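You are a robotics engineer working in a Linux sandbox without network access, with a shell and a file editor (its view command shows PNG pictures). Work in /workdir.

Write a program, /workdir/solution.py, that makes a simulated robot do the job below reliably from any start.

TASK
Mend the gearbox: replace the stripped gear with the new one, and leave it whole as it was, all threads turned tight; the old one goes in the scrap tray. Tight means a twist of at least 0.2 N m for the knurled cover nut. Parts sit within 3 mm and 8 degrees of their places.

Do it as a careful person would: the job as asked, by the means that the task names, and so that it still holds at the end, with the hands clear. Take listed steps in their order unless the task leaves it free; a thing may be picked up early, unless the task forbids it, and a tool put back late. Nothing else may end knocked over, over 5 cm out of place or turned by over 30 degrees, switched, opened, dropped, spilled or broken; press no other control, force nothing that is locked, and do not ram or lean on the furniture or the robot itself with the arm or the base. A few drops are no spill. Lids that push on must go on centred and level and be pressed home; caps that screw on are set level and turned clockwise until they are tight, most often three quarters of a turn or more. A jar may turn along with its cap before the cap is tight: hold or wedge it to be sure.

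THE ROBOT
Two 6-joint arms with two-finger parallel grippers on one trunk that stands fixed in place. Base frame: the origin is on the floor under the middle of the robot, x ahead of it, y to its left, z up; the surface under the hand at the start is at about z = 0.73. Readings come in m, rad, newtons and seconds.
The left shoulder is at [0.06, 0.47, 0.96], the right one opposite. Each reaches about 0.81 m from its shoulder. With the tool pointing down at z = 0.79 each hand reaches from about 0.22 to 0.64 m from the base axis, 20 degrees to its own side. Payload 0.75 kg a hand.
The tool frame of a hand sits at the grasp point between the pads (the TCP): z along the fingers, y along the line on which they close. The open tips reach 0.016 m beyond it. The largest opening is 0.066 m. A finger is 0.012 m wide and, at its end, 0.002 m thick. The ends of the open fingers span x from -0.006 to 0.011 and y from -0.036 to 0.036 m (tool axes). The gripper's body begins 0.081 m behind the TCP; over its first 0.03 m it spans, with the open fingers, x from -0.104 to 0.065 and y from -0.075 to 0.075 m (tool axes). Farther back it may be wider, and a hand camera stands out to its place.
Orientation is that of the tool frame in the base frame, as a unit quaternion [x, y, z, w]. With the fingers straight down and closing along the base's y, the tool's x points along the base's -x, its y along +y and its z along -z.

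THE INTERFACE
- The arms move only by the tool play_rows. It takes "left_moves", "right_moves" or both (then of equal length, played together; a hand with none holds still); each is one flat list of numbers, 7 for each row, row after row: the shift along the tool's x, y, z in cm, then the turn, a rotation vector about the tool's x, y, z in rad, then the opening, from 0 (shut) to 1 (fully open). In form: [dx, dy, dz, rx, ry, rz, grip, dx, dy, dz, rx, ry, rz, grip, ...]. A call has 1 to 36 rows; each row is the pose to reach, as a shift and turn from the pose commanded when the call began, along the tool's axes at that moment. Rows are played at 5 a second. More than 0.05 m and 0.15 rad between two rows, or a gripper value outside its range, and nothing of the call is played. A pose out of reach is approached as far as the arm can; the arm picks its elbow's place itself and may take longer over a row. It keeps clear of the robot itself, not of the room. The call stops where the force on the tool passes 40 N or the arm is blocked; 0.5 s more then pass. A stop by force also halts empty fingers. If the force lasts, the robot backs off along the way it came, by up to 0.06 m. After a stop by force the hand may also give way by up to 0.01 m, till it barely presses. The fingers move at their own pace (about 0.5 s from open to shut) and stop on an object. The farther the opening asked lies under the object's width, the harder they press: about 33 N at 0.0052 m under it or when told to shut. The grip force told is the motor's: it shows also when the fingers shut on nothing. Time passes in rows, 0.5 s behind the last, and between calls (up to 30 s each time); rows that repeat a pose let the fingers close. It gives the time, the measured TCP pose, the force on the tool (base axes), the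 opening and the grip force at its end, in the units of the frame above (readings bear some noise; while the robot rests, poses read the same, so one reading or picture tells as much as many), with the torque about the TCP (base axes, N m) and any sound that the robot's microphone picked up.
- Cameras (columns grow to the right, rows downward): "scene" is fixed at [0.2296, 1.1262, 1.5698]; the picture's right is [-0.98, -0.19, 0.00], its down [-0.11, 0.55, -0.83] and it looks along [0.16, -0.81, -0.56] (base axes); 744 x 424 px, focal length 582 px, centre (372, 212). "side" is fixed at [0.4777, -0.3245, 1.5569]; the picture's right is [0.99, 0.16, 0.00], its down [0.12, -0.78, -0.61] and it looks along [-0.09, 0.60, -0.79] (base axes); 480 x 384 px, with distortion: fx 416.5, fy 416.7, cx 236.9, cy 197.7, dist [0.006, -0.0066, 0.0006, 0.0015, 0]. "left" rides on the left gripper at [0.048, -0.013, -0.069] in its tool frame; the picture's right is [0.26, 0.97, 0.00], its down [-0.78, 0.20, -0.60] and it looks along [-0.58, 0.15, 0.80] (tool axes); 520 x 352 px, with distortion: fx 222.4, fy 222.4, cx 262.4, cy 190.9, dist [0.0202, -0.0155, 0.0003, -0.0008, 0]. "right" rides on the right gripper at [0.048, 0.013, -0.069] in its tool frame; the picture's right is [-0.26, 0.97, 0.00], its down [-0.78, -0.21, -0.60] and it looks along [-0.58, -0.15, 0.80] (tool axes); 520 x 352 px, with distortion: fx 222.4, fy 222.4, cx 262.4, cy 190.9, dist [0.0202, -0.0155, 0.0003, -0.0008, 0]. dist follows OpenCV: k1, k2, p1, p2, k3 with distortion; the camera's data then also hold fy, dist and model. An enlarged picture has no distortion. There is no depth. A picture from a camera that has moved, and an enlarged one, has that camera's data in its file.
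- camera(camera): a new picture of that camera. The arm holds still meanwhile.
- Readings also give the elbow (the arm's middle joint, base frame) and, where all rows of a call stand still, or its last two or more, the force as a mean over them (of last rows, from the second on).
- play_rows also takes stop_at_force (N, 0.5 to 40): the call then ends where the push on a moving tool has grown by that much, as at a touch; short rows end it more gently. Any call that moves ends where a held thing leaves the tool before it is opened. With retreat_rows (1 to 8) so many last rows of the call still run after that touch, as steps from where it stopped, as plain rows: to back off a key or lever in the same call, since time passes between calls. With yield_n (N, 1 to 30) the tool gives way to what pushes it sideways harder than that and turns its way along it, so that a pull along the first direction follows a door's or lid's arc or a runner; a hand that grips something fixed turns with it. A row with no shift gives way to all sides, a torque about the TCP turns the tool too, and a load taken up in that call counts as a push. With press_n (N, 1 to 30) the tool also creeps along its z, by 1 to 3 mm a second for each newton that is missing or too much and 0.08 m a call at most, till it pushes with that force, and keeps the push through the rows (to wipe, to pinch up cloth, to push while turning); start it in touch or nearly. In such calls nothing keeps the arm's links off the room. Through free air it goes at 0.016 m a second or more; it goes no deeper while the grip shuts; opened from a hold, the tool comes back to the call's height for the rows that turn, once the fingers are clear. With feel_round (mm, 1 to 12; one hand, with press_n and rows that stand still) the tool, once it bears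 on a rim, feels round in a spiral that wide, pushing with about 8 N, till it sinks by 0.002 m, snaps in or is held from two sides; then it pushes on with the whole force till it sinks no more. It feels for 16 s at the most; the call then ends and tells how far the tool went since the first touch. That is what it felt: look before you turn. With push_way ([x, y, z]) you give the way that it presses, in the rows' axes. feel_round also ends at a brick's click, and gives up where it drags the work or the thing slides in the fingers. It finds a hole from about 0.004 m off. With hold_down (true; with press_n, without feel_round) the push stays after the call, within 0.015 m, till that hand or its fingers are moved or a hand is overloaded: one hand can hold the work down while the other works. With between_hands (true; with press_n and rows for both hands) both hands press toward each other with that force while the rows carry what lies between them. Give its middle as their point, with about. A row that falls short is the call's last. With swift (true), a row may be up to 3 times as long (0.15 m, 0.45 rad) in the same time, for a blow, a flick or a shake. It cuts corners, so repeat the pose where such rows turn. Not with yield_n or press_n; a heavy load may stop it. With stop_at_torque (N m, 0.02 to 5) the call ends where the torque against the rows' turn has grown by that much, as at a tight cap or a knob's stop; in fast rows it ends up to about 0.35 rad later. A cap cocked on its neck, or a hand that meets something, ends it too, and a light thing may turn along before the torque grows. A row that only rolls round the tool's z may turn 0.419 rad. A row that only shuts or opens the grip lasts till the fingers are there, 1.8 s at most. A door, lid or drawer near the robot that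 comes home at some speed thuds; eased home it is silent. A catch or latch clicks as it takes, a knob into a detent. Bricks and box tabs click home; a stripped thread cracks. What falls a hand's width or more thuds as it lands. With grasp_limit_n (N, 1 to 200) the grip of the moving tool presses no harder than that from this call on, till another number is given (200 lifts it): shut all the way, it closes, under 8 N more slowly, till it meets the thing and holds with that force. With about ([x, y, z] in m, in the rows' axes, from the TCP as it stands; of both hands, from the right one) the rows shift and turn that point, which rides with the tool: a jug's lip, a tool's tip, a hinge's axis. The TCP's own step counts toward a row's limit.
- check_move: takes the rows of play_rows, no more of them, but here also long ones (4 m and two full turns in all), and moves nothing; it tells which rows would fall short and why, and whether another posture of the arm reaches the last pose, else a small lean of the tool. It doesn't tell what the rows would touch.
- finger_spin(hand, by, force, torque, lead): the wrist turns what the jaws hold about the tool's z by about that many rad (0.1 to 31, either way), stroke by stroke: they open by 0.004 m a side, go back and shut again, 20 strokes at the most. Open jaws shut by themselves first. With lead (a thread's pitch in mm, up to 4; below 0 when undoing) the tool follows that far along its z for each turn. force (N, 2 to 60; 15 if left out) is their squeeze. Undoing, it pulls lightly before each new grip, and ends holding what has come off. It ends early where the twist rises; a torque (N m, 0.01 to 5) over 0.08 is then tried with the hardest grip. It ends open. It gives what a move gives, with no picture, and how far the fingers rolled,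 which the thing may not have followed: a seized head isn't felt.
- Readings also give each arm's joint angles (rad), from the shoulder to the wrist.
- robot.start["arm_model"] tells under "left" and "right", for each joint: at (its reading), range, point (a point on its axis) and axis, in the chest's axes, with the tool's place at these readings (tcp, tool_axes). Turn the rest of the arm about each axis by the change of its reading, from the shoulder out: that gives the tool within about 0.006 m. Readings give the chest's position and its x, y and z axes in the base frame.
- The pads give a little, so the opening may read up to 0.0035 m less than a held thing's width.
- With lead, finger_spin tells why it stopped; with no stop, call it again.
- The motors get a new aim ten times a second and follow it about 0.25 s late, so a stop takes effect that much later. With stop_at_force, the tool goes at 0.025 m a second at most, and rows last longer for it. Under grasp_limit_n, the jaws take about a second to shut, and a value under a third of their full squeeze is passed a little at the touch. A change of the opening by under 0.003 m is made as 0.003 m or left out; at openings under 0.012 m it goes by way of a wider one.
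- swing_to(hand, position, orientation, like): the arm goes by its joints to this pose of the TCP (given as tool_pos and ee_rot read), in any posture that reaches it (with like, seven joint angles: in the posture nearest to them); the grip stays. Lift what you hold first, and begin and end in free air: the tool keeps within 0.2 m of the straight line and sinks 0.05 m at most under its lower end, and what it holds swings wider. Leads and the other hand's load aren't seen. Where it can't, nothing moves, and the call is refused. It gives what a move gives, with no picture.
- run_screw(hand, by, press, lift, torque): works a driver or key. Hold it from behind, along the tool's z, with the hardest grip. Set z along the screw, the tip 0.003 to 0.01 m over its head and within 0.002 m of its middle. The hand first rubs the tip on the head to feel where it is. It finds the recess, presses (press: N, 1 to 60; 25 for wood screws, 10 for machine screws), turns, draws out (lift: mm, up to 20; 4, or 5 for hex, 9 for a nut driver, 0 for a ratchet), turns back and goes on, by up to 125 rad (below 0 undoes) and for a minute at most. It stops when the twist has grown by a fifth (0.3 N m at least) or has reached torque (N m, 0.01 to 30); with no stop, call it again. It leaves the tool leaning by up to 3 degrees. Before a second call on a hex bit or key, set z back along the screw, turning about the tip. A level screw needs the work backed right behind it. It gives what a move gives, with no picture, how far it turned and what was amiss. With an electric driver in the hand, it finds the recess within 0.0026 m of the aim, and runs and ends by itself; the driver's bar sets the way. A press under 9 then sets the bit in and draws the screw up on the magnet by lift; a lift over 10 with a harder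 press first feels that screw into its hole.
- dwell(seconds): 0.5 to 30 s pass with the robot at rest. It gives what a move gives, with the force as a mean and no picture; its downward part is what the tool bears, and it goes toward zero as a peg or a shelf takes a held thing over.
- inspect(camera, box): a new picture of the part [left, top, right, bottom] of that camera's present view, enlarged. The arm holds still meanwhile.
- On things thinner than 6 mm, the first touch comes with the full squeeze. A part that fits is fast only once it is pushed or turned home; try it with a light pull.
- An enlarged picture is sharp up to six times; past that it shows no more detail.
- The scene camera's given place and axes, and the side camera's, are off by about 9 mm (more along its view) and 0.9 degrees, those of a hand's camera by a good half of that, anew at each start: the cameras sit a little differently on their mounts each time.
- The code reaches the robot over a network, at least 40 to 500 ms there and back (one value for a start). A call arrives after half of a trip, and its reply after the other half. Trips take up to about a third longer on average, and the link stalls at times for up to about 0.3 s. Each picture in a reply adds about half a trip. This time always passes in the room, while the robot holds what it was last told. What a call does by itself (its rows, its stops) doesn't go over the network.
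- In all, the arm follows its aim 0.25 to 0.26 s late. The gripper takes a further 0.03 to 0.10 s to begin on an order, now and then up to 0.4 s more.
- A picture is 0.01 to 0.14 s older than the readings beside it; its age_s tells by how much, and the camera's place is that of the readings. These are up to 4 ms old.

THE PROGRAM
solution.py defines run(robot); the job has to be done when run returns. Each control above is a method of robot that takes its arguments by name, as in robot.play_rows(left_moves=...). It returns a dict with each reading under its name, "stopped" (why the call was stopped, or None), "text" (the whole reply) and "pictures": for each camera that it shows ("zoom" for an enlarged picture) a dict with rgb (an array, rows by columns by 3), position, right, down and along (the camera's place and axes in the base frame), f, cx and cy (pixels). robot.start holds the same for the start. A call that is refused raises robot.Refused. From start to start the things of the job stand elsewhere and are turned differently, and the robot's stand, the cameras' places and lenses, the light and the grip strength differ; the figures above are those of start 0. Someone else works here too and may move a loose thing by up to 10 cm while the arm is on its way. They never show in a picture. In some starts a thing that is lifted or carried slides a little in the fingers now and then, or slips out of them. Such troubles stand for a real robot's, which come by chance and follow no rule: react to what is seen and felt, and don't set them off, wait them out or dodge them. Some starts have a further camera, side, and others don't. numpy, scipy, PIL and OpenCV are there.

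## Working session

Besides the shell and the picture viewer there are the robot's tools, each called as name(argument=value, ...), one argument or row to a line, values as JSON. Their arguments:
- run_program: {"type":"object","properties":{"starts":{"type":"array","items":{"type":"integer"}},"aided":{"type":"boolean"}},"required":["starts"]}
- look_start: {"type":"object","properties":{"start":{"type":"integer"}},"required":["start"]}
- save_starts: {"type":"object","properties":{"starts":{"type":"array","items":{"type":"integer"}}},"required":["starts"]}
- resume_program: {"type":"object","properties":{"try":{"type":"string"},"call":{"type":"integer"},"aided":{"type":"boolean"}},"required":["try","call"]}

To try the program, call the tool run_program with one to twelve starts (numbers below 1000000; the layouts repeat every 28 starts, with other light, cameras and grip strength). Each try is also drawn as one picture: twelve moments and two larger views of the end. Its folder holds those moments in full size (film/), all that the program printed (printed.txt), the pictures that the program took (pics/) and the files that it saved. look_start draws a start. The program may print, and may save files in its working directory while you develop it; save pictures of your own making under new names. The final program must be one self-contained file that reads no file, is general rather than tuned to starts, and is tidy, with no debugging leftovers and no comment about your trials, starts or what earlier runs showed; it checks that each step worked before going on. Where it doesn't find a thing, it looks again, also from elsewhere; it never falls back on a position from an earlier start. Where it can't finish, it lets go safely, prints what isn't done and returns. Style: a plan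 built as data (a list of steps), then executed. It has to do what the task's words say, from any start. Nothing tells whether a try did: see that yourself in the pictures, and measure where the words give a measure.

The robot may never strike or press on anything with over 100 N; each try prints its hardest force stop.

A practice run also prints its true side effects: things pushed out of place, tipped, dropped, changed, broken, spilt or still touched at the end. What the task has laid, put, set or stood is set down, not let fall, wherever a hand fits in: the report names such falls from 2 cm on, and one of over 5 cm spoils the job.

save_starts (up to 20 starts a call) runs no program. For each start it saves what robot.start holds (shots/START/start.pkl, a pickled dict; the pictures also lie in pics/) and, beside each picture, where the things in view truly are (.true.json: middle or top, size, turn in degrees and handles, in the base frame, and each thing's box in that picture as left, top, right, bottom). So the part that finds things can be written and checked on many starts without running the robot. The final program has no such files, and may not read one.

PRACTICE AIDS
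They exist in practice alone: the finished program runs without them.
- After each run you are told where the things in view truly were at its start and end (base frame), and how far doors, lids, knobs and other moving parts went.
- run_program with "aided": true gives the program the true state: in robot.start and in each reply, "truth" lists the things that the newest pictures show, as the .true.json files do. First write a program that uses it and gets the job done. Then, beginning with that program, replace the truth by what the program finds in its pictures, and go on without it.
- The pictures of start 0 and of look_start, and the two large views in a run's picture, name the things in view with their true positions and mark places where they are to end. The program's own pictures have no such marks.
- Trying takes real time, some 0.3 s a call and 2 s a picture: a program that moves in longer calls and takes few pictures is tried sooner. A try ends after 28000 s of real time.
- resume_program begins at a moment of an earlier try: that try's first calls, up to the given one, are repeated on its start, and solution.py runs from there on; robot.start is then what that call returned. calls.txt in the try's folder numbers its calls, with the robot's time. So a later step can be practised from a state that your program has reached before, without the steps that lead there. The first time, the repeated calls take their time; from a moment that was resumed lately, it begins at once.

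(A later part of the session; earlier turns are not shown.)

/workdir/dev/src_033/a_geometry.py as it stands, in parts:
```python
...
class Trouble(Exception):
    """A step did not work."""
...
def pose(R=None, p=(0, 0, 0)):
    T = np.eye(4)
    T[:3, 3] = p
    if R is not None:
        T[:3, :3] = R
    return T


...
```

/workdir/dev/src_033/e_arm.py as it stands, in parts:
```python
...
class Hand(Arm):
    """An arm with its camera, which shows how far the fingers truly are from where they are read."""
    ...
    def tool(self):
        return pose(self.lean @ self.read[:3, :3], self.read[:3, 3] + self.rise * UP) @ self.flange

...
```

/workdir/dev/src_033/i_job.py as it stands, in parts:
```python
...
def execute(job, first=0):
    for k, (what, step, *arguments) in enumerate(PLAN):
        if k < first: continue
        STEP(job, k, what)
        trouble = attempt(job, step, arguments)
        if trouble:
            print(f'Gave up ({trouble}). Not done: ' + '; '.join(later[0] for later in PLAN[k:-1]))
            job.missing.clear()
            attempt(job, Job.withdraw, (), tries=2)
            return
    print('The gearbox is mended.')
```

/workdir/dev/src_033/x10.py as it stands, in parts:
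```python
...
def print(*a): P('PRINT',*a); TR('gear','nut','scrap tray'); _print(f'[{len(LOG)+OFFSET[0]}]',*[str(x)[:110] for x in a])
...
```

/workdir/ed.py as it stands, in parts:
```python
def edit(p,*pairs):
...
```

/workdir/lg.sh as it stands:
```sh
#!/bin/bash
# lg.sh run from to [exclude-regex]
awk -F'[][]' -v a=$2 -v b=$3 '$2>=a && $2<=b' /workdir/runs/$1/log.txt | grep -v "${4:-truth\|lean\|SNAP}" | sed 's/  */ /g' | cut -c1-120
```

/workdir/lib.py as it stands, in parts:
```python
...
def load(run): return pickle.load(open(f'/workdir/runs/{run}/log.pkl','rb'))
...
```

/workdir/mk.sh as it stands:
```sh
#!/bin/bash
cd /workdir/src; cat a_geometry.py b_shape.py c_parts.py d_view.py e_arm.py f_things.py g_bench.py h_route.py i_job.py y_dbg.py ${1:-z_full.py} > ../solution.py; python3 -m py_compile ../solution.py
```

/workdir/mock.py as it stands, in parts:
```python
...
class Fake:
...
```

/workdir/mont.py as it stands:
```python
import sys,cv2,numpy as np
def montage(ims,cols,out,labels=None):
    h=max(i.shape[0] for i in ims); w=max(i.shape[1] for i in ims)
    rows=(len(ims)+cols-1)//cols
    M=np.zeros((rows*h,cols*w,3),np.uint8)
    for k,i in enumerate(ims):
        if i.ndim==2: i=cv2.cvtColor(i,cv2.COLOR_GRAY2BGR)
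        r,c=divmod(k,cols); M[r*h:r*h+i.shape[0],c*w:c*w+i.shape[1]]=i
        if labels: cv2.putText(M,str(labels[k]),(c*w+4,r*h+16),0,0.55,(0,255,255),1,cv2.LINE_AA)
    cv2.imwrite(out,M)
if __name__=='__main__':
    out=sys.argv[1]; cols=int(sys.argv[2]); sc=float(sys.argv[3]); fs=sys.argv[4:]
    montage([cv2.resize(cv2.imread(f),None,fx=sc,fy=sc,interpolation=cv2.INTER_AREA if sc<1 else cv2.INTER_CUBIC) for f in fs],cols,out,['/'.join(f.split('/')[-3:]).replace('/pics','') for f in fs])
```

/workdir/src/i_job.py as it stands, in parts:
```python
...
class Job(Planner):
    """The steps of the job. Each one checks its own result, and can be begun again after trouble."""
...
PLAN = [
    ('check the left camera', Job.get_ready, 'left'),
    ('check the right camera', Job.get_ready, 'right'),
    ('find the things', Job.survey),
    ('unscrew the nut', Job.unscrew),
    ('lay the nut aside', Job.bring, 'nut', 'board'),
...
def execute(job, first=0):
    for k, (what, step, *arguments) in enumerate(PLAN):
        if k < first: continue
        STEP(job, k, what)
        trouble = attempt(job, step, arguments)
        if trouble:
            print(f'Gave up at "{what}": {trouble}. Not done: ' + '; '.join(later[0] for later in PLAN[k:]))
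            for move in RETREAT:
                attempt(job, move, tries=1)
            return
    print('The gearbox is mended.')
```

```bash
cd /workdir && python3 - <<'E'
from ed import edit
edit('i_job.py',("for later in PLAN[k:]))","for later in PLAN[k:-1]))"))
E
cat > t46.py <<'E'
import sys
sys.argv=sys.argv[:1]
exec(open('/workdir/mock.py').read())
cl=Hand.check_load
def bad(h):
    if h.load.name=='output gear' and h.load.pose[2,3]>.82: h.bad=1
    if getattr(h,'bad',0): raise Trouble('blind')
    cl(h)
Hand.check_load=bad
F=Fake(0); OUT=[]; job=Job(F)
for h in job.hands: h.sag*=0; h.play*=0; h.aim=h.read
execute(job); print(F.held,F.T['output gear'][:3,3],[h.tool[:3,3] for h in job.hands])
E
python3 t46.py | tail -4 | cut -c1-250; ./mk.sh && python3 smoke.py && python3 mock.py 0 3 13 | cut -c1-100
```

```text
Trouble: blind
Gave up at "fit the output gear": blind. Not done: fit the output gear; fit the cover; fit the nut; turn the nut tight
Trouble: blind
{'left': None, 'right': None} [0.45687881 0.12900818 0.742     ] [array([0.28000002, 0.41999997, 1.05000026]), array([ 0.28000006, -0.41999999,  1.05000011])]
smoke ok
The gearbox is mended.
0 314 112 803 4s >(0.43,0.43) | L cov >(0.54,0.26) | L out >(0.51,0.41) | L/10 str >tray | L new >S 
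The gearbox is mended.
3 319 112 837 4s >(0.30,0.19) | L cov >(0.31,0.04) | L out >(0.31,0.26) | R/28 str >tray | R/28 new 
The gearbox is mended.
13 358 122 911 5s >(0.42,0.33) | L cov >(0.40,0.23) | L out >(0.50,0.33) | L str >(0.35,-0.02) | R s
```

run_program(
  starts=[164,165,166,167,168,169,170,171,172,173,174,175],
  aided=true,
)

```text
start 164: the program ran to its end; ended at 930 s after 508 calls; force stops 0; side effects: none; picture: runs/034_start164/film.png
truly, at the start (base frame, m): gearbox housing middle [0.384, 0.082, 0.783], turned -125.0 degrees; gear cover middle [0.384, 0.082, 0.81], turned -125.0 degrees; motor pinion middle [0.404, 0.112, 0.792], turned -125.0 degrees; new gear middle [0.33, -0.059, 0.755], turned 69.0 degrees; output gear middle [0.363, 0.053, 0.792], turned -125.0 degrees; knurled cover nut middle [0.384, 0.082, 0.821], turned -125.0 degrees; stripped gear middle [0.384, 0.082, 0.792], turned -125.0 degrees; scrap top [0.364, -0.233, 0.746], turned -89.0 degrees; scrap tray middle [0.364, -0.233, 0.753], turned -89.0 degrees; grey project board middle [0.349, 0.017, 0.736], turned -89.0 degrees; gearbox leaflet middle [0.703, -0.025, 0.863], turned -84.0 degrees
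truly, at the end (base frame, m): gearbox housing middle [0.385, 0.081, 0.783], turned -125.0 degrees; gear cover middle [0.385, 0.081, 0.81], turned -125.0 degrees; motor pinion middle [0.405, 0.111, 0.792], turned -124.0 degrees; new gear middle [0.385, 0.081, 0.792], turned 68.0 degrees; output gear middle [0.364, 0.052, 0.792], turned -146.0 degrees; knurled cover nut middle [0.384, 0.081, 0.821], turned -130.0 degrees; stripped gear middle [0.365, -0.233, 0.759], turned -51.0 degrees; scrap top [0.364, -0.233, 0.746], turned -89.0 degrees; servo horn pack middle [0.37, 0.52, 0.738], turned -12.0 degrees; scrap tray middle [0.364, -0.233, 0.753], turned -89.0 degrees; brown mailer right inner wall middle [0.297, 0.616, 0.731], turned to 0.0 degrees (shut 90.0, open 0.0); brown mailer right wall top middle [0.297, 0.65, 0.731], turned to 0.0 degrees (shut 90.0, open 0.0); boxed gyro board middle [0.45, 0.585, 0.738], turned -96.0 degrees; brown mailer right outer wall middle [0.297, 0.685, 0.731], turned to -0.0 degrees (shut 90.0, open 0.0); brown mailer right front ear middle [0.21, 0.695, 0.731], turned to -0.0 degrees (shut 90.0, open 0.0); brown mailer right back ear middle [0.383, 0.695, 0.731], turned to 0.0 degrees (shut 90.0, open 0.0)
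truly, parts that move: brown mailer right inner wall turns from 90 (shut) to 0 (open) degrees: 0 at the start, 0 to 0 on the way, 0 at the end; brown mailer right wall top turns from 90 (shut) to 0 (open) degrees: 0 at the start, 0 to 0 on the way, 0 at the end; brown mailer right outer wall turns from 90 (shut) to 0 (open) degrees: -0 at the start, -0 to -0 on the way, -0 at the end; brown mailer right front ear turns from 90 (shut) to 0 (open) degrees: -0 at the start, -0 to -0 on the way, -0 at the end; brown mailer right back ear turns from 90 (shut) to 0 (open) degrees: 0 at the start, 0 to 0 on the way, 0 at the end
[508] The gearbox is mended.

start 165: the program ran to its end; ended at 1094 s after 517 calls; force stops 0; side effects: none; picture: runs/034_start165/film.png
truly, at the start (base frame, m): gearbox housing middle [0.337, 0.173, 0.783], turned -137.0 degrees; gear cover middle [0.337, 0.173, 0.81], turned -137.0 degrees; motor pinion middle [0.363, 0.198, 0.792], turned -137.0 degrees; new gear middle [0.306, -0.05, 0.755], turned -147.0 degrees; output gear middle [0.311, 0.149, 0.792], turned -137.0 degrees; knurled cover nut middle [0.337, 0.173, 0.821], turned -137.0 degrees; stripped gear middle [0.337, 0.173, 0.792], turned -137.0 degrees; scrap top [0.329, -0.177, 0.746], turned -94.0 degrees; grey project board middle [0.338, 0.073, 0.736], turned -94.0 degrees; scrap tray middle [0.329, -0.177, 0.753], turned -94.0 degrees; servo horn pack middle [0.37, 0.57, 0.738], turned -12.0 degrees; gearbox leaflet middle [0.661, 0.018, 0.863], turned -85.0 degrees; boxed gyro board middle [0.45, 0.635, 0.738], turned -96.0 degrees
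truly, at the end (base frame, m): gearbox housing middle [0.338, 0.172, 0.783], turned -137.0 degrees; gear cover middle [0.337, 0.172, 0.81], turned -137.0 degrees; motor pinion middle [0.364, 0.197, 0.792], turned -133.0 degrees; new gear middle [0.338, 0.172, 0.792], turned -111.0 degrees; output gear middle [0.311, 0.148, 0.792], turned -165.0 degrees; knurled cover nut middle [0.338, 0.172, 0.821], turned -157.0 degrees; stripped gear middle [0.331, -0.171, 0.759], turned -180.0 degrees; scrap top [0.33, -0.177, 0.746], turned -94.0 degrees; servo horn pack middle [0.37, 0.57, 0.738], turned -12.0 degrees; scrap tray middle [0.33, -0.177, 0.753], turned -94.0 degrees; brown mailer right inner wall middle [0.297, 0.666, 0.731], turned to 0.0 degrees (shut 90.0, open 0.0); boxed gyro board middle [0.45, 0.635, 0.738], turned -96.0 degrees; red plug middle [0.484, -0.61, 0.735], turned 90.0 degrees; brown mailer right wall top middle [0.297, 0.7, 0.731], turned to 0.0 degrees (shut 90.0, open 0.0); yellow plug middle [0.476, -0.666, 0.735], turned 90.0 degrees; brown mailer right outer wall middle [0.297, 0.735, 0.731], turned to -0.0 degrees (shut 90.0, open 0.0)
truly, parts that move: brown mailer right inner wall turns from 90 (shut) to 0 (open) degrees: 0 at the start, 0 to 0 on the way, 0 at the end; brown mailer right wall top turns from 90 (shut) to 0 (open) degrees: 0 at the start, 0 to 0 on the way, 0 at the end; brown mailer right outer wall turns from 90 (shut) to 0 (open) degrees: -0 at the start, -0 to -0 on the way, -0 at the end; brown mailer right back ear turns from 90 (shut) to 0 (open) degrees: 0 at the start, 0 to 0 on the way, 0 at the end
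[517] The gearbox is mended.

start 166: the program ran to its end; ended at 1028 s after 543 calls; force stops 0; side effects: none; picture: runs/034_start166/film.png
truly, at the start (base frame, m): gearbox housing middle [0.391, 0.01, 0.783], turned -104.0 degrees; gear cover middle [0.391, 0.01, 0.81], turned -104.0 degrees; motor pinion middle [0.4, 0.045, 0.792], turned -104.0 degrees; new gear middle [0.49, -0.116, 0.755], turned 103.0 degrees; output gear middle [0.383, -0.025, 0.792], turned -104.0 degrees; knurled cover nut middle [0.391, 0.01, 0.821], turned -104.0 degrees; stripped gear middle [0.391, 0.01, 0.792], turned -104.0 degrees; scrap top [0.531, -0.003, 0.746], turned 48.0 degrees; grey project board middle [0.48, 0.007, 0.736], turned -87.0 degrees; scrap tray middle [0.531, -0.003, 0.753], turned 48.0 degrees
truly, at the end (base frame, m): gearbox housing middle [0.39, 0.011, 0.783], turned -104.0 degrees; gear cover middle [0.391, 0.011, 0.81], turned -104.0 degrees; motor pinion middle [0.399, 0.046, 0.792], turned -114.0 degrees; new gear middle [0.39, 0.011, 0.792], turned 7.0 degrees; output gear middle [0.382, -0.024, 0.792], turned -85.0 degrees; knurled cover nut middle [0.39, 0.011, 0.821], turned 122.0 degrees; stripped gear middle [0.53, -0.003, 0.759], turned -3.0 degrees; scrap top [0.532, -0.003, 0.746], turned 48.0 degrees; servo horn pack middle [0.52, 0.52, 0.738], turned -12.0 degrees; brown mailer right inner wall middle [0.447, 0.616, 0.731], turned to 0.0 degrees (shut 90.0, open 0.0); brown mailer right wall top middle [0.447, 0.65, 0.731], turned to 0.0 degrees (shut 90.0, open 0.0); brown mailer right front ear middle [0.36, 0.695, 0.731], turned to -0.0 degrees (shut 90.0, open 0.0); brown mailer right outer wall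 middle [0.447, 0.685, 0.731], turned to -0.0 degrees (shut 90.0, open 0.0)
truly, parts that move: brown mailer right inner wall turns from 90 (shut) to 0 (open) degrees: 0 at the start, 0 to 0 on the way, 0 at the end; brown mailer right wall top turns from 90 (shut) to 0 (open) degrees: 0 at the start, 0 to 0 on the way, 0 at the end; brown mailer right front ear turns from 90 (shut) to 0 (open) degrees: -0 at the start, -0 to -0 on the way, -0 at the end; brown mailer right outer wall turns from 90 (shut) to 0 (open) degrees: -0 at the start, -0 to -0 on the way, -0 at the end
[228] Trouble: the right hand stopped: stopped in row 8 (right hand): the held thing left the tool; the commanded po
[385] Trouble: the nut is not where it was
[543] The gearbox is mended.

start 167: the program ran to its end; ended at 984 s after 525 calls; force stops 0; side effects: none; picture: runs/034_start167/film.png
truly, at the start (base frame, m): gearbox housing middle [0.42, 0.089, 0.783], turned -130.0 degrees; gear cover middle [0.42, 0.089, 0.81], turned -130.0 degrees; motor pinion middle [0.443, 0.117, 0.792], turned -130.0 degrees; new gear middle [0.43, -0.086, 0.755], turned 51.0 degrees; output gear middle [0.397, 0.061, 0.792], turned -130.0 degrees; knurled cover nut middle [0.42, 0.089, 0.821], turned -130.0 degrees; stripped gear middle [0.42, 0.089, 0.792], turned -130.0 degrees; scrap top [0.454, -0.2, 0.746], turned -166.0 degrees; scrap tray middle [0.454, -0.2, 0.753], turned -166.0 degrees; grey project board middle [0.442, 0.001, 0.736], turned -89.0 degrees; gearbox leaflet middle [0.775, -0.033, 0.863], turned -78.0 degrees
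truly, at the end (base frame, m): gearbox housing middle [0.42, 0.089, 0.783], turned -130.0 degrees; gear cover middle [0.42, 0.089, 0.81], turned -130.0 degrees; motor pinion middle [0.443, 0.117, 0.792], turned -130.0 degrees; new gear middle [0.42, 0.089, 0.792], turned -9.0 degrees; output gear middle [0.397, 0.062, 0.792], turned -100.0 degrees; knurled cover nut middle [0.42, 0.089, 0.821], turned -177.0 degrees; stripped gear middle [0.453, -0.201, 0.759], turned -69.0 degrees; scrap top [0.454, -0.201, 0.746], turned -166.0 degrees; servo horn pack middle [0.47, 0.47, 0.738], turned -12.0 degrees; brown mailer right inner wall middle [0.397, 0.566, 0.731], turned to 0.0 degrees (shut 90.0, open 0.0); brown mailer right wall top middle [0.397, 0.6, 0.731], turned to 0.0 degrees (shut 90.0, open 0.0); brown mailer right front ear middle [0.31, 0.645, 0.731], turned to -0.0 degrees (shut 90.0, open 0.0); brown mailer right outer wall middle [0.397, 0.635, 0.731], turned to -0.0 degrees (shut 90.0, open 0.0); scrap tray middle [0.454, -0.201, 0.753], turned -166.0 degrees; boxed gyro board middle [0.55, 0.535, 0.738], turned -96.0 degrees; brown mailer right back ear middle [0.484, 0.645, 0.731], turned to 0.0 degrees (shut 90.0, open 0.0)
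truly, parts that move: brown mailer right inner wall turns from 90 (shut) to 0 (open) degrees: 0 at the start, 0 to 0 on the way, 0 at the end; brown mailer right wall top turns from 90 (shut) to 0 (open) degrees: 0 at the start, 0 to 0 on the way, 0 at the end; brown mailer right front ear turns from 90 (shut) to 0 (open) degrees: -0 at the start, -0 to -0 on the way, -0 at the end; brown mailer right outer wall turns from 90 (shut) to 0 (open) degrees: -0 at the start, -0 to -0 on the way, -0 at the end; brown mailer right back ear turns from 90 (shut) to 0 (open) degrees: 0 at the start, 0 to 0 on the way, 0 at the end; brown mailer right lid wing turns from 90 (shut) to 0 (open) degrees: 0 at the start, 0 to 0 on the way, 0 at the end
[525] The gearbox is mended.

start 168: the program ran to its end; ended at 1061 s after 501 calls; force stops 0; side effects: none; picture: runs/034_start168/film.png
truly, at the start (base frame, m): gearbox housing middle [0.387, 0.246, 0.783], turned -117.0 degrees; gear cover middle [0.387, 0.246, 0.81], turned -117.0 degrees; motor pinion middle [0.403, 0.278, 0.792], turned -117.0 degrees; new gear middle [0.4, 0.11, 0.755], turned -79.0 degrees; output gear middle [0.371, 0.214, 0.792], turned -117.0 degrees; knurled cover nut middle [0.387, 0.246, 0.821], turned -117.0 degrees; stripped gear middle [0.387, 0.246, 0.792], turned -117.0 degrees; scrap top [0.433, -0.005, 0.746], turned 132.0 degrees; scrap tray middle [0.433, -0.005, 0.753], turned 132.0 degrees; grey project board middle [0.439, 0.17, 0.736], turned -93.0 degrees; servo horn pack middle [0.47, 0.62, 0.738], turned -12.0 degrees
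truly, at the end (base frame, m): gearbox housing middle [0.388, 0.245, 0.783], turned -117.0 degrees; gear cover middle [0.388, 0.245, 0.81], turned -117.0 degrees; motor pinion middle [0.404, 0.277, 0.792], turned -117.0 degrees; new gear middle [0.388, 0.246, 0.792], turned 169.0 degrees; output gear middle [0.371, 0.213, 0.792], turned -95.0 degrees; knurled cover nut middle [0.388, 0.245, 0.821], turned -124.0 degrees; stripped gear middle [0.433, -0.007, 0.759], turned -133.0 degrees; scrap top [0.434, -0.005, 0.746], turned 132.0 degrees; servo horn pack middle [0.47, 0.62, 0.738], turned -12.0 degrees; grey project board middle [0.44, 0.17, 0.736], turned -93.0 degrees; brown mailer right inner wall middle [0.397, 0.716, 0.731], turned to 0.0 degrees (shut 90.0, open 0.0)
truly, parts that move: brown mailer right inner wall turns from 90 (shut) to 0 (open) degrees: 0 at the start, 0 to 0 on the way, 0 at the end; brown mailer right wall top turns from 90 (shut) to 0 (open) degrees: 0 at the start, 0 to 0 on the way, 0 at the end; brown mailer right outer wall turns from 90 (shut) to 0 (open) degrees: -0 at the start, -0 to -0 on the way, -0 at the end; brown mailer right back ear turns from 90 (shut) to 0 (open) degrees: 0 at the start, 0 to 0 on the way, 0 at the end; brown mailer right front ear turns from 90 (shut) to 0 (open) degrees: -0 at the start, -0 to -0 on the way, -0 at the end
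[501] The gearbox is mended.

start 169: the program ran to its end; ended at 868 s after 462 calls; force stops 0; side effects: none; picture: runs/034_start169/film.png
truly, at the start (base frame, m): gearbox housing middle [0.324, 0.142, 0.783], turned -122.0 degrees; gear cover middle [0.324, 0.142, 0.81], turned -122.0 degrees; motor pinion middle [0.344, 0.173, 0.792], turned -122.0 degrees; new gear middle [0.434, 0.201, 0.755], turned 179.0 degrees; output gear middle [0.305, 0.112, 0.792], turned -122.0 degrees; knurled cover nut middle [0.324, 0.142, 0.821], turned -122.0 degrees; stripped gear middle [0.324, 0.142, 0.792], turned -122.0 degrees; scrap top [0.35, -0.052, 0.746], turned -86.0 degrees; scrap tray middle [0.35, -0.052, 0.753], turned -86.0 degrees; grey project board middle [0.397, 0.152, 0.736], turned -92.0 degrees; gearbox leaflet middle [0.71, 0.025, 0.863], turned -89.0 degrees; servo horn pack middle [0.42, 0.57, 0.738], turned -12.0 degrees
truly, at the end (base frame, m): gearbox housing middle [0.325, 0.141, 0.783], turned -122.0 degrees; gear cover middle [0.326, 0.141, 0.81], turned -122.0 degrees; motor pinion middle [0.345, 0.172, 0.792], turned -123.0 degrees; new gear middle [0.325, 0.141, 0.792], turned -64.0 degrees; output gear middle [0.306, 0.111, 0.792], turned -137.0 degrees; knurled cover nut middle [0.325, 0.141, 0.821], turned -101.0 degrees; stripped gear middle [0.354, -0.056, 0.759], turned -138.0 degrees; scrap top [0.351, -0.052, 0.746], turned -86.0 degrees; servo horn pack middle [0.42, 0.57, 0.738], turned -12.0 degrees; brown mailer right inner wall middle [0.347, 0.666, 0.731], turned to 0.0 degrees (shut 90.0, open 0.0); grey project board middle [0.397, 0.152, 0.736], turned -92.0 degrees; brown mailer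 right wall top middle [0.347, 0.7, 0.731], turned to 0.0 degrees (shut 90.0, open 0.0); boxed gyro board middle [0.5, 0.635, 0.738], turned -96.0 degrees; red plug middle [0.534, -0.61, 0.735], turned 90.0 degrees
truly, parts that move: brown mailer right inner wall turns from 90 (shut) to 0 (open) degrees: 0 at the start, 0 to 0 on the way, 0 at the end; brown mailer right wall top turns from 90 (shut) to 0 (open) degrees: 0 at the start, 0 to 0 on the way, 0 at the end; brown mailer right outer wall turns from 90 (shut) to 0 (open) degrees: -0 at the start, -0 to -0 on the way, -0 at the end; brown mailer right back ear turns from 90 (shut) to 0 (open) degrees: 0 at the start, 0 to 0 on the way, 0 at the end; brown mailer right lid wing turns from 90 (shut) to 0 (open) degrees: 0 at the start, 0 to 0 on the way, 0 at the end; brown mailer right front ear turns from 90 (shut) to 0 (open) degrees: -0 at the start, -0 to -0 on the way, -0 at the end
[462] The gearbox is mended.

start 170: the program ran to its end; ended at 984 s after 509 calls; force stops 0; side effects: none; picture: runs/034_start170/film.png
truly, at the start (base frame, m): gearbox housing middle [0.41, 0.143, 0.783], turned -96.0 degrees; gear cover middle [0.41, 0.143, 0.81], turned -96.0 degrees; motor pinion middle [0.413, 0.179, 0.792], turned -96.0 degrees; new gear middle [0.285, 0.19, 0.755], turned 78.0 degrees; output gear middle [0.406, 0.107, 0.792], turned -96.0 degrees; knurled cover nut middle [0.41, 0.143, 0.821], turned -96.0 degrees; stripped gear middle [0.41, 0.143, 0.792], turned -96.0 degrees; scrap top [0.352, -0.115, 0.746], turned -92.0 degrees; scrap tray middle [0.352, -0.115, 0.753], turned -92.0 degrees; grey project board middle [0.351, 0.136, 0.736], turned -92.0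 degrees; gearbox leaflet middle [0.648, 0.165, 0.863], turned -88.0 degrees
truly, at the end (base frame, m): gearbox housing middle [0.41, 0.142, 0.783], turned -96.0 degrees; gear cover middle [0.41, 0.142, 0.81], turned -96.0 degrees; motor pinion middle [0.414, 0.178, 0.792], turned -97.0 degrees; new gear middle [0.41, 0.142, 0.792], turned 99.0 degrees; output gear middle [0.406, 0.106, 0.792], turned -74.0 degrees; knurled cover nut middle [0.41, 0.142, 0.821], turned -68.0 degrees; stripped gear middle [0.352, -0.111, 0.759], turned -113.0 degrees; scrap top [0.352, -0.115, 0.746], turned -92.0 degrees; servo horn pack middle [0.37, 0.62, 0.738], turned -12.0 degrees; red plug middle [0.484, -0.56, 0.735], turned 90.0 degrees; yellow plug middle [0.476, -0.616, 0.735], turned 90.0 degrees; grey project board middle [0.352, 0.135, 0.736], turned -92.0 degrees; brown mailer right inner wall middle [0.297, 0.716, 0.731], turned to 0.0 degrees (shut 90.0, open 0.0); scrap tray middle [0.352, -0.115, 0.753], turned -92.0 degrees; boxed gyro board middle [0.45, 0.685, 0.738], turned -96.0 degrees
truly, parts that move: brown mailer right inner wall turns from 90 (shut) to 0 (open) degrees: 0 at the start, 0 to 0 on the way, 0 at the end; brown mailer right wall top turns from 90 (shut) to 0 (open) degrees: 0 at the start, 0 to 0 on the way, 0 at the end
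[509] The gearbox is mended.

start 171: the program ran to its end; ended at 2163 s after 1303 calls; force stops 0; side effects: none; picture: runs/034_start171/film.png
truly, at the start (base frame, m): gearbox housing middle [0.436, 0.083, 0.783], turned -89.0 degrees; gear cover middle [0.436, 0.083, 0.81], turned -89.0 degrees; motor pinion middle [0.435, 0.119, 0.792], turned -89.0 degrees; new gear middle [0.518, -0.037, 0.755], turned 143.0 degrees; output gear middle [0.437, 0.048, 0.792], turned -89.0 degrees; knurled cover nut middle [0.436, 0.083, 0.821], turned -89.0 degrees; stripped gear middle [0.436, 0.083, 0.792], turned -89.0 degrees; scrap top [0.59, -0.142, 0.746], turned 148.0 degrees; grey project board middle [0.45, 0.026, 0.736], turned -41.0 degrees; servo horn pack middle [0.141, 0.382, 0.738], turned 33.0 degrees
truly, at the end (base frame, m): gearbox housing middle [0.435, 0.083, 0.783], turned -89.0 degrees; gear cover middle [0.373, 0.058, 0.746], turned -80.0 degrees; motor pinion middle [0.434, 0.12, 0.792], turned -135.0 degrees; new gear middle [0.435, 0.084, 0.792], turned -79.0 degrees; output gear middle [0.431, 0.056, 0.819], turned -115.0 degrees; knurled cover nut middle [0.306, 0.148, 0.749], turned -132.0 degrees; stripped gear middle [0.591, -0.143, 0.759], turned 153.0 degrees; scrap top [0.591, -0.142, 0.746], turned 148.0 degrees; boxed gyro board middle [0.152, 0.484, 0.738], turned -51.0 degrees; servo horn pack middle [0.141, 0.382, 0.738], turned 33.0 degrees
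[162] Trouble: the left hand stopped: stopped in row 8 (left hand): the held thing left the tool; the commanded pose
[183] Trouble: the left hand stopped: stopped in row 8 (left hand): the held thing left the tool; the commanded pose
[263] Trouble: the right hand stopped: stopped in row 7 (right hand): the held thing left the tool; the commanded po
[427] Trouble: the left hand stopped: stopped in row 9 (left hand): the held thing left the tool; the commanded pose
[553] Trouble: not found: output gear
[678] Trouble: not found: output gear
[801] Trouble: not found: output gear
[924] Trouble: not found: output gear
[1048] Trouble: not found: output gear
[1176] Trouble: not found: output gear
[1301] Trouble: not found: output gear
[1301] Gave up at "fit the output gear": not found: output gear. Not done: fit the output gear; fit the cover; fit th

start 172: the program ran to its end; ended at 1012 s after 513 calls; force stops 0; side effects: none; picture: runs/034_start172/film.png
truly, at the start (base frame, m): gearbox housing middle [0.372, 0.192, 0.783], turned -63.0 degrees; gear cover middle [0.372, 0.192, 0.81], turned -63.0 degrees; motor pinion middle [0.356, 0.224, 0.792], turned -63.0 degrees; new gear middle [0.417, 0.034, 0.755], turned 45.0 degrees; output gear middle [0.389, 0.16, 0.792], turned -63.0 degrees; knurled cover nut middle [0.372, 0.192, 0.821], turned -63.0 degrees; stripped gear middle [0.372, 0.192, 0.792], turned -63.0 degrees; scrap top [0.375, -0.112, 0.746], turned -91.0 degrees; scrap tray middle [0.375, -0.112, 0.753], turned -91.0 degrees; grey project board middle [0.367, 0.138, 0.736], turned -91.0 degrees; gearbox leaflet middle [0.689, -0.021, 0.863], turned -89.0 degrees; servo horn pack middle [0.42, 0.57, 0.738], turned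 -12.0 degrees
truly, at the end (base frame, m): gearbox housing middle [0.373, 0.192, 0.783], turned -62.0 degrees; gear cover middle [0.373, 0.192, 0.81], turned -62.0 degrees; motor pinion middle [0.356, 0.224, 0.792], turned -62.0 degrees; new gear middle [0.373, 0.192, 0.792], turned 57.0 degrees; output gear middle [0.39, 0.16, 0.792], turned -91.0 degrees; knurled cover nut middle [0.373, 0.192, 0.821], turned -24.0 degrees; stripped gear middle [0.374, -0.109, 0.759], turned -142.0 degrees; scrap top [0.375, -0.112, 0.746], turned -91.0 degrees; servo horn pack middle [0.42, 0.57, 0.738], turned -12.0 degrees; brown mailer right inner wall middle [0.347, 0.666, 0.731], turned to 0.0 degrees (shut 90.0, open 0.0); grey project board middle [0.368, 0.138, 0.736], turned -91.0 degrees; brown mailer right wall top middle [0.347, 0.7, 0.731], turned to 0.0 degrees (shut 90.0, open 0.0); boxed gyro board middle [0.5, 0.635, 0.738], turned -96.0 degrees; red plug middle [0.534, -0.61, 0.735], turned 90.0 degrees; scrap tray middle [0.375, -0.112, 0.753], turned -91.0 degrees
truly, parts that move: brown mailer right inner wall turns from 90 (shut) to 0 (open) degrees: 0 at the start, 0 to 0 on the way, 0 at the end; brown mailer right wall top turns from 90 (shut) to 0 (open) degrees: 0 at the start, 0 to 0 on the way, 0 at the end; brown mailer right outer wall turns from 90 (shut) to 0 (open) degrees: -0 at the start, -0 to -0 on the way, -0 at the end; brown mailer right back ear turns from 90 (shut) to 0 (open) degrees: 0 at the start, 0 to 0 on the way, 0 at the end; brown mailer right lid wing turns from 90 (shut) to 0 (open) degrees: 0 at the start, 0 to 0 on the way, 0 at the end; brown mailer right front ear turns from 90 (shut) to 0 (open) degrees: -0 at the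 start, -0 to -0 on the way, -0 at the end
[513] The gearbox is mended.

start 173: the program ran to its end; ended at 1031 s after 512 calls; force stops 0; side effects: none; picture: runs/034_start173/film.png
truly, at the start (base frame, m): gearbox housing middle [0.308, 0.145, 0.783], turned -97.0 degrees; gear cover middle [0.308, 0.145, 0.81], turned -97.0 degrees; motor pinion middle [0.313, 0.181, 0.792], turned -97.0 degrees; new gear middle [0.282, -0.131, 0.755], turned 7.0 degrees; output gear middle [0.304, 0.11, 0.792], turned -97.0 degrees; knurled cover nut middle [0.308, 0.145, 0.821], turned -97.0 degrees; stripped gear middle [0.308, 0.145, 0.792], turned -97.0 degrees; scrap top [0.404, -0.036, 0.746], turned -66.0 degrees; gearbox leaflet middle [0.633, 0.236, 0.863], turned -89.0 degrees; scrap tray middle [0.404, -0.036, 0.753], turned -66.0 degrees; grey project board middle [0.336, 0.092, 0.736], turned -88.0 degrees; servo horn pack middle [0.37, 0.62, 0.738], turned -12.0 degrees; boxed gyro board middle [0.45, 0.685, 0.738], turned -96.0 degrees
truly, at the end (base frame, m): gearbox housing middle [0.307, 0.145, 0.783], turned -98.0 degrees; gear cover middle [0.307, 0.145, 0.81], turned -98.0 degrees; motor pinion middle [0.312, 0.18, 0.792], turned -98.0 degrees; new gear middle [0.307, 0.145, 0.792], turned -23.0 degrees; output gear middle [0.302, 0.109, 0.792], turned -107.0 degrees; knurled cover nut middle [0.307, 0.145, 0.821], turned -47.0 degrees; stripped gear middle [0.405, -0.037, 0.759], turned -144.0 degrees; scrap top [0.404, -0.036, 0.746], turned -66.0 degrees; servo horn pack middle [0.37, 0.62, 0.738], turned -12.0 degrees; red plug middle [0.484, -0.56, 0.735], turned 90.0 degrees; yellow plug middle [0.476,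 -0.616, 0.735], turned 90.0 degrees; brown mailer right inner wall middle [0.297, 0.716, 0.731], turned to 0.0 degrees (shut 90.0, open 0.0); boxed gyro board middle [0.45, 0.685, 0.738], turned -96.0 degrees
truly, parts that move: brown mailer right inner wall turns from 90 (shut) to 0 (open) degrees: 0 at the start, 0 to 0 on the way, 0 at the end; brown mailer right wall top turns from 90 (shut) to 0 (open) degrees: 0 at the start, 0 to 0 on the way, 0 at the end
[512] The gearbox is mended.

start 174: the program ran to its end; ended at 987 s after 525 calls; force stops 0; side effects: none; picture: runs/034_start174/film.png
truly, at the start (base frame, m): gearbox housing middle [0.425, 0.092, 0.783], turned -70.0 degrees; gear cover middle [0.425, 0.092, 0.81], turned -70.0 degrees; motor pinion middle [0.413, 0.125, 0.792], turned -70.0 degrees; new gear middle [0.332, -0.033, 0.755], turned -89.0 degrees; output gear middle [0.438, 0.058, 0.792], turned -70.0 degrees; knurled cover nut middle [0.425, 0.092, 0.821], turned -70.0 degrees; stripped gear middle [0.425, 0.092, 0.792], turned -70.0 degrees; scrap top [0.388, -0.137, 0.746], turned -89.0 degrees; scrap tray middle [0.388, -0.137, 0.753], turned -89.0 degrees; grey project board middle [0.376, 0.113, 0.736], turned -89.0 degrees
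truly, at the end (base frame, m): gearbox housing middle [0.427, 0.093, 0.783], turned -69.0 degrees; gear cover middle [0.427, 0.093, 0.81], turned -69.0 degrees; motor pinion middle [0.414, 0.127, 0.792], turned -69.0 degrees; new gear middle [0.427, 0.093, 0.792], turned 172.0 degrees; output gear middle [0.44, 0.06, 0.792], turned -84.0 degrees; knurled cover nut middle [0.427, 0.093, 0.821], turned -46.0 degrees; stripped gear middle [0.389, -0.137, 0.759], turned -21.0 degrees; scrap top [0.388, -0.137, 0.746], turned -89.0 degrees; servo horn pack middle [0.42, 0.62, 0.738], turned -12.0 degrees; red plug middle [0.534, -0.56, 0.735], turned 90.0 degrees; scrap tray middle [0.388, -0.137, 0.753], turned -89.0 degrees; brown mailer right inner wall middle [0.347, 0.716, 0.731], turned to 0.0 degrees (shut 90.0, open 0.0); yellow plug middle [0.526, -0.616, 0.735], turned 90.0 degrees; grey project board middle [0.376, 0.112, 0.736], turned -90.0 degrees
truly, parts that move: brown mailer right inner wall turns from 90 (shut) to 0 (open) degrees: 0 at the start, 0 to 0 on the way, 0 at the end; brown mailer right wall top turns from 90 (shut) to 0 (open) degrees: 0 at the start, 0 to 0 on the way, 0 at the end
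[304] Trouble: the left hand stopped: stopped in row 6 (left hand): the held thing left the tool; the commanded pose
[347] Trouble: the cover is not where it was
[525] The gearbox is mended.

start 175: the program ran to its end; ended at 996 s after 531 calls; force stops 0; side effects: none; picture: runs/034_start175/film.png
truly, at the start (base frame, m): gearbox housing middle [0.411, 0.13, 0.783], turned -114.0 degrees; gear cover middle [0.411, 0.13, 0.81], turned -114.0 degrees; motor pinion middle [0.426, 0.163, 0.792], turned -114.0 degrees; new gear middle [0.487, -0.018, 0.755], turned -66.0 degrees; output gear middle [0.396, 0.097, 0.792], turned -114.0 degrees; knurled cover nut middle [0.411, 0.13, 0.821], turned -114.0 degrees; stripped gear middle [0.411, 0.13, 0.792], turned -114.0 degrees; scrap top [0.475, -0.131, 0.746], turned -93.0 degrees; scrap tray middle [0.475, -0.131, 0.753], turned -93.0 degrees; grey project board middle [0.478, 0.119, 0.736], turned -93.0 degrees
truly, at the end (base frame, m): gearbox housing middle [0.411, 0.13, 0.783], turned -114.0 degrees; gear cover middle [0.412, 0.13, 0.81], turned -115.0 degrees; motor pinion middle [0.426, 0.162, 0.792], turned -114.0 degrees; new gear middle [0.411, 0.129, 0.792], turned -40.0 degrees; output gear middle [0.396, 0.097, 0.792], turned -92.0 degrees; knurled cover nut middle [0.411, 0.13, 0.821], turned -107.0 degrees; stripped gear middle [0.475, -0.132, 0.759], turned 92.0 degrees; scrap top [0.475, -0.131, 0.746], turned -93.0 degrees; servo horn pack middle [0.52, 0.62, 0.738], turned -12.0 degrees
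truly, parts that move: brown mailer right inner wall turns from 90 (shut) to 0 (open) degrees: 0 at the start, 0 to 0 on the way, 0 at the end; brown mailer right wall top turns from 90 (shut) to 0 (open) degrees: 0 at the start, 0 to 0 on the way, 0 at the end; brown mailer right outer wall turns from 90 (shut) to 0 (open) degrees: -0 at the start, -0 to -0 on the way, -0 at the end; brown mailer right front ear turns from 90 (shut) to 0 (open) degrees: -0 at the start, -0 to -0 on the way, -0 at the end; brown mailer right back ear turns from 90 (shut) to 0 (open) degrees: 0 at the start, 0 to 0 on the way, 0 at the end
[244] Trouble: the stripped gear is not where it was
[531] The gearbox is mended.
```

```bash
cd /workdir; cp -r src dev/src_034; ./lg.sh 034_start171 412 434 | head -40; grep '^\[427\].*truth output' runs/034_start171/log.txt; ls runs/034_start171 | grep -E 'fit_4(2[5-9]|3[0-3])'; ./lg.sh 034_start171 495 553 | grep output | head -20;  ./lg.sh 034_start166 380 388; ./lg.sh 034_start174 343 348;  ./lg.sh 034_start175 238 245
```

```text
[413] fit output gear q=0.89 [300.8 227.8 741.6] yaw 167.3 tilt 0.1
[415] settled [-0.3 -0.6 -0.5]
[418] settled [-0.5 0.2 -0.6]
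[419] closed 12.6 at [ 1.9 0.7 34.8] tiltxy [0.1 0. ]
[420] carry z 10.0 err [-1.4 1.1 -1.6] tilt 0.4 gap 12.6
[421] carry z 20.0 err [ 0.7 0.4 -1.7] tilt 0.2 gap 12.6
[422] fit output gear q=0.86 [300.9 228.4 760.1] yaw 167.8 tilt 0.2
[422] grip [ 1.9 -0. 35. ] tiltxy [0.2 0.4]
[422] STOP seat [434.4 43.9 779. ] yaw -89.3 tilt 0.0
[425] fit housing q=0.80 [432.4 79.3 741.5] yaw -89.2 tilt 0.7
[426] fit new gear q=0.74 [433.6 80.3 779.2] yaw -86.6 tilt 0.2
[427] !! {'stopped': 'stopped in row 9 (left hand): the held thing left the tool; the commanded pose is now the measured
[427] PRINT Trouble: the left hand stopped: stopped in row 9 (left hand): the held thing left the tool; the commanded po
[433] fit housing q=0.68 [433.9 80.2 742.1] yaw -89.1 tilt 0.1
[434] fit output gear q=0.07 [433.4 46. 787.8] yaw -81.2 tilt 0.2
[427]    truth output gear [0.431, 0.056, 0.819] -115.0 43 [0.785, 0.853]
fit_425_housing.jpg
fit_426_new.jpg
fit_433_housing.jpg
[495] fit output gear q=0.09 [ 364.6 -189.2 742.7] yaw 2.9 tilt 0.4
[496] fit output gear q=0.17 [ 346. -113.5 746.8] yaw 1.0 tilt 0.4
[502] fit output gear q=0.15 [537.9 -66.3 738.2] yaw -1.9 tilt 0.9
[503] fit output gear q=0.19 [594.8 -92.1 744.6] yaw -4.3 tilt 1.3
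[504] fit output gear q=0.27 [ 625.5 -155.6 742. ] yaw -3.6 tilt 0.7
[505] fit output gear q=0.20 [ 631.9 -116.6 743.7] yaw -2.3 tilt 1.4
[509] fit output gear q=0.19 [ 377.8 -131.3 740.6] yaw 2.8 tilt 0.8
[510] fit output gear q=0.16 [ 528.2 -269.2 739.7] yaw -7.4 tilt 0.5
[511] fit output gear q=0.20 [326.9 -97.5 740.9] yaw -2.0 tilt 0.4
[512] fit output gear q=0.11 [ 375.4 -251.4 746.9] yaw -0.3 tilt 0.5
[513] fit output gear q=0.15 [ 549. -374.8 740.3] yaw 0.6 tilt 1.2
[516] fit output gear q=0.20 [ 503.8 -145.3 743.8] yaw 6.6 tilt 1.5
[517] fit output gear q=0.17 [580. -95.4 738.5] yaw -3.2 tilt 2.6
[518] fit output gear q=0.43 [610.9 164.2 741.3] yaw -5.3 tilt 0.2
[519] fit output gear q=0.11 [ 516.9 -180.3 743.8] yaw 3.9 tilt 1.6
[520] fit output gear q=0.15 [ 514.8 -269.5 740.5] yaw 2.0 tilt 0.6
[524] fit output gear q=0.39 [430. 78.2 777.7] yaw 4.0 tilt 9.2
[527] fit output gear q=0.39 [430.4 82.2 777.1] yaw 4.9 tilt 8.4
[531] fit output gear q=0.19 [401.8 3.9 806.1] yaw 3.9 tilt 3.5
[535] fit output gear q=0.19 [396.7 52.7 774. ] yaw -2.8 tilt 6.2
[381] fit housing q=0.66 [390.3 12.6 742.3] yaw -108.2 tilt 0.2
[382] fit cover q=0.74 [390.8 13.1 806.1] yaw -108.2 tilt 0.8
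[382] ==== step 12 fit the nut t None
[382] GRASP nut left [453.9 238.2 763.5] yaw 152.8 tilt 0.0
[385] fit nut q=0.13 [481.3 257.7 742.6] yaw -64.1 tilt 0.1
[385] PRINT Trouble: the nut is not where it was
[387] fit wide q=0.00 [0. 0. 0.] yaw 0.0 tilt 0.0
[388] fit nut q=0.93 [532.7 254.8 746.6] yaw -7.7 tilt 1.5
[388] GRASP nut left [525.9 251.3 763.5] yaw 82.3 tilt 0.0
[347] fit cover q=0.21 [309.8 277.9 742.5] yaw 93.3 tilt 1.0
[347] PRINT Trouble: the cover is not where it was
[239] fit stripped gear q=0.78 [364.3 -33.8 741.2] yaw 58.0 tilt 0.4
[239] GRASP stripped gear right [366.2 -31.6 777.4] yaw -122.0 tilt 0.0
[244] fit stripped gear q=0.17 [392. -19.4 742.3] yaw 54.7 tilt 0.1
[244] PRINT Trouble: the stripped gear is not where it was
```

```bash
cd /workdir && python3 mont.py v/a.png 3 0.62 runs/034_start171/fit_{433_housing,434_output,523_housing,524_output,527_output,526_housing}.jpg; ls runs/034_start171/ | grep -E 'fit_52'
```

```text
fit_520_output.jpg
fit_523_housing.jpg
fit_524_output.jpg
fit_526_housing.jpg
fit_527_output.jpg
```

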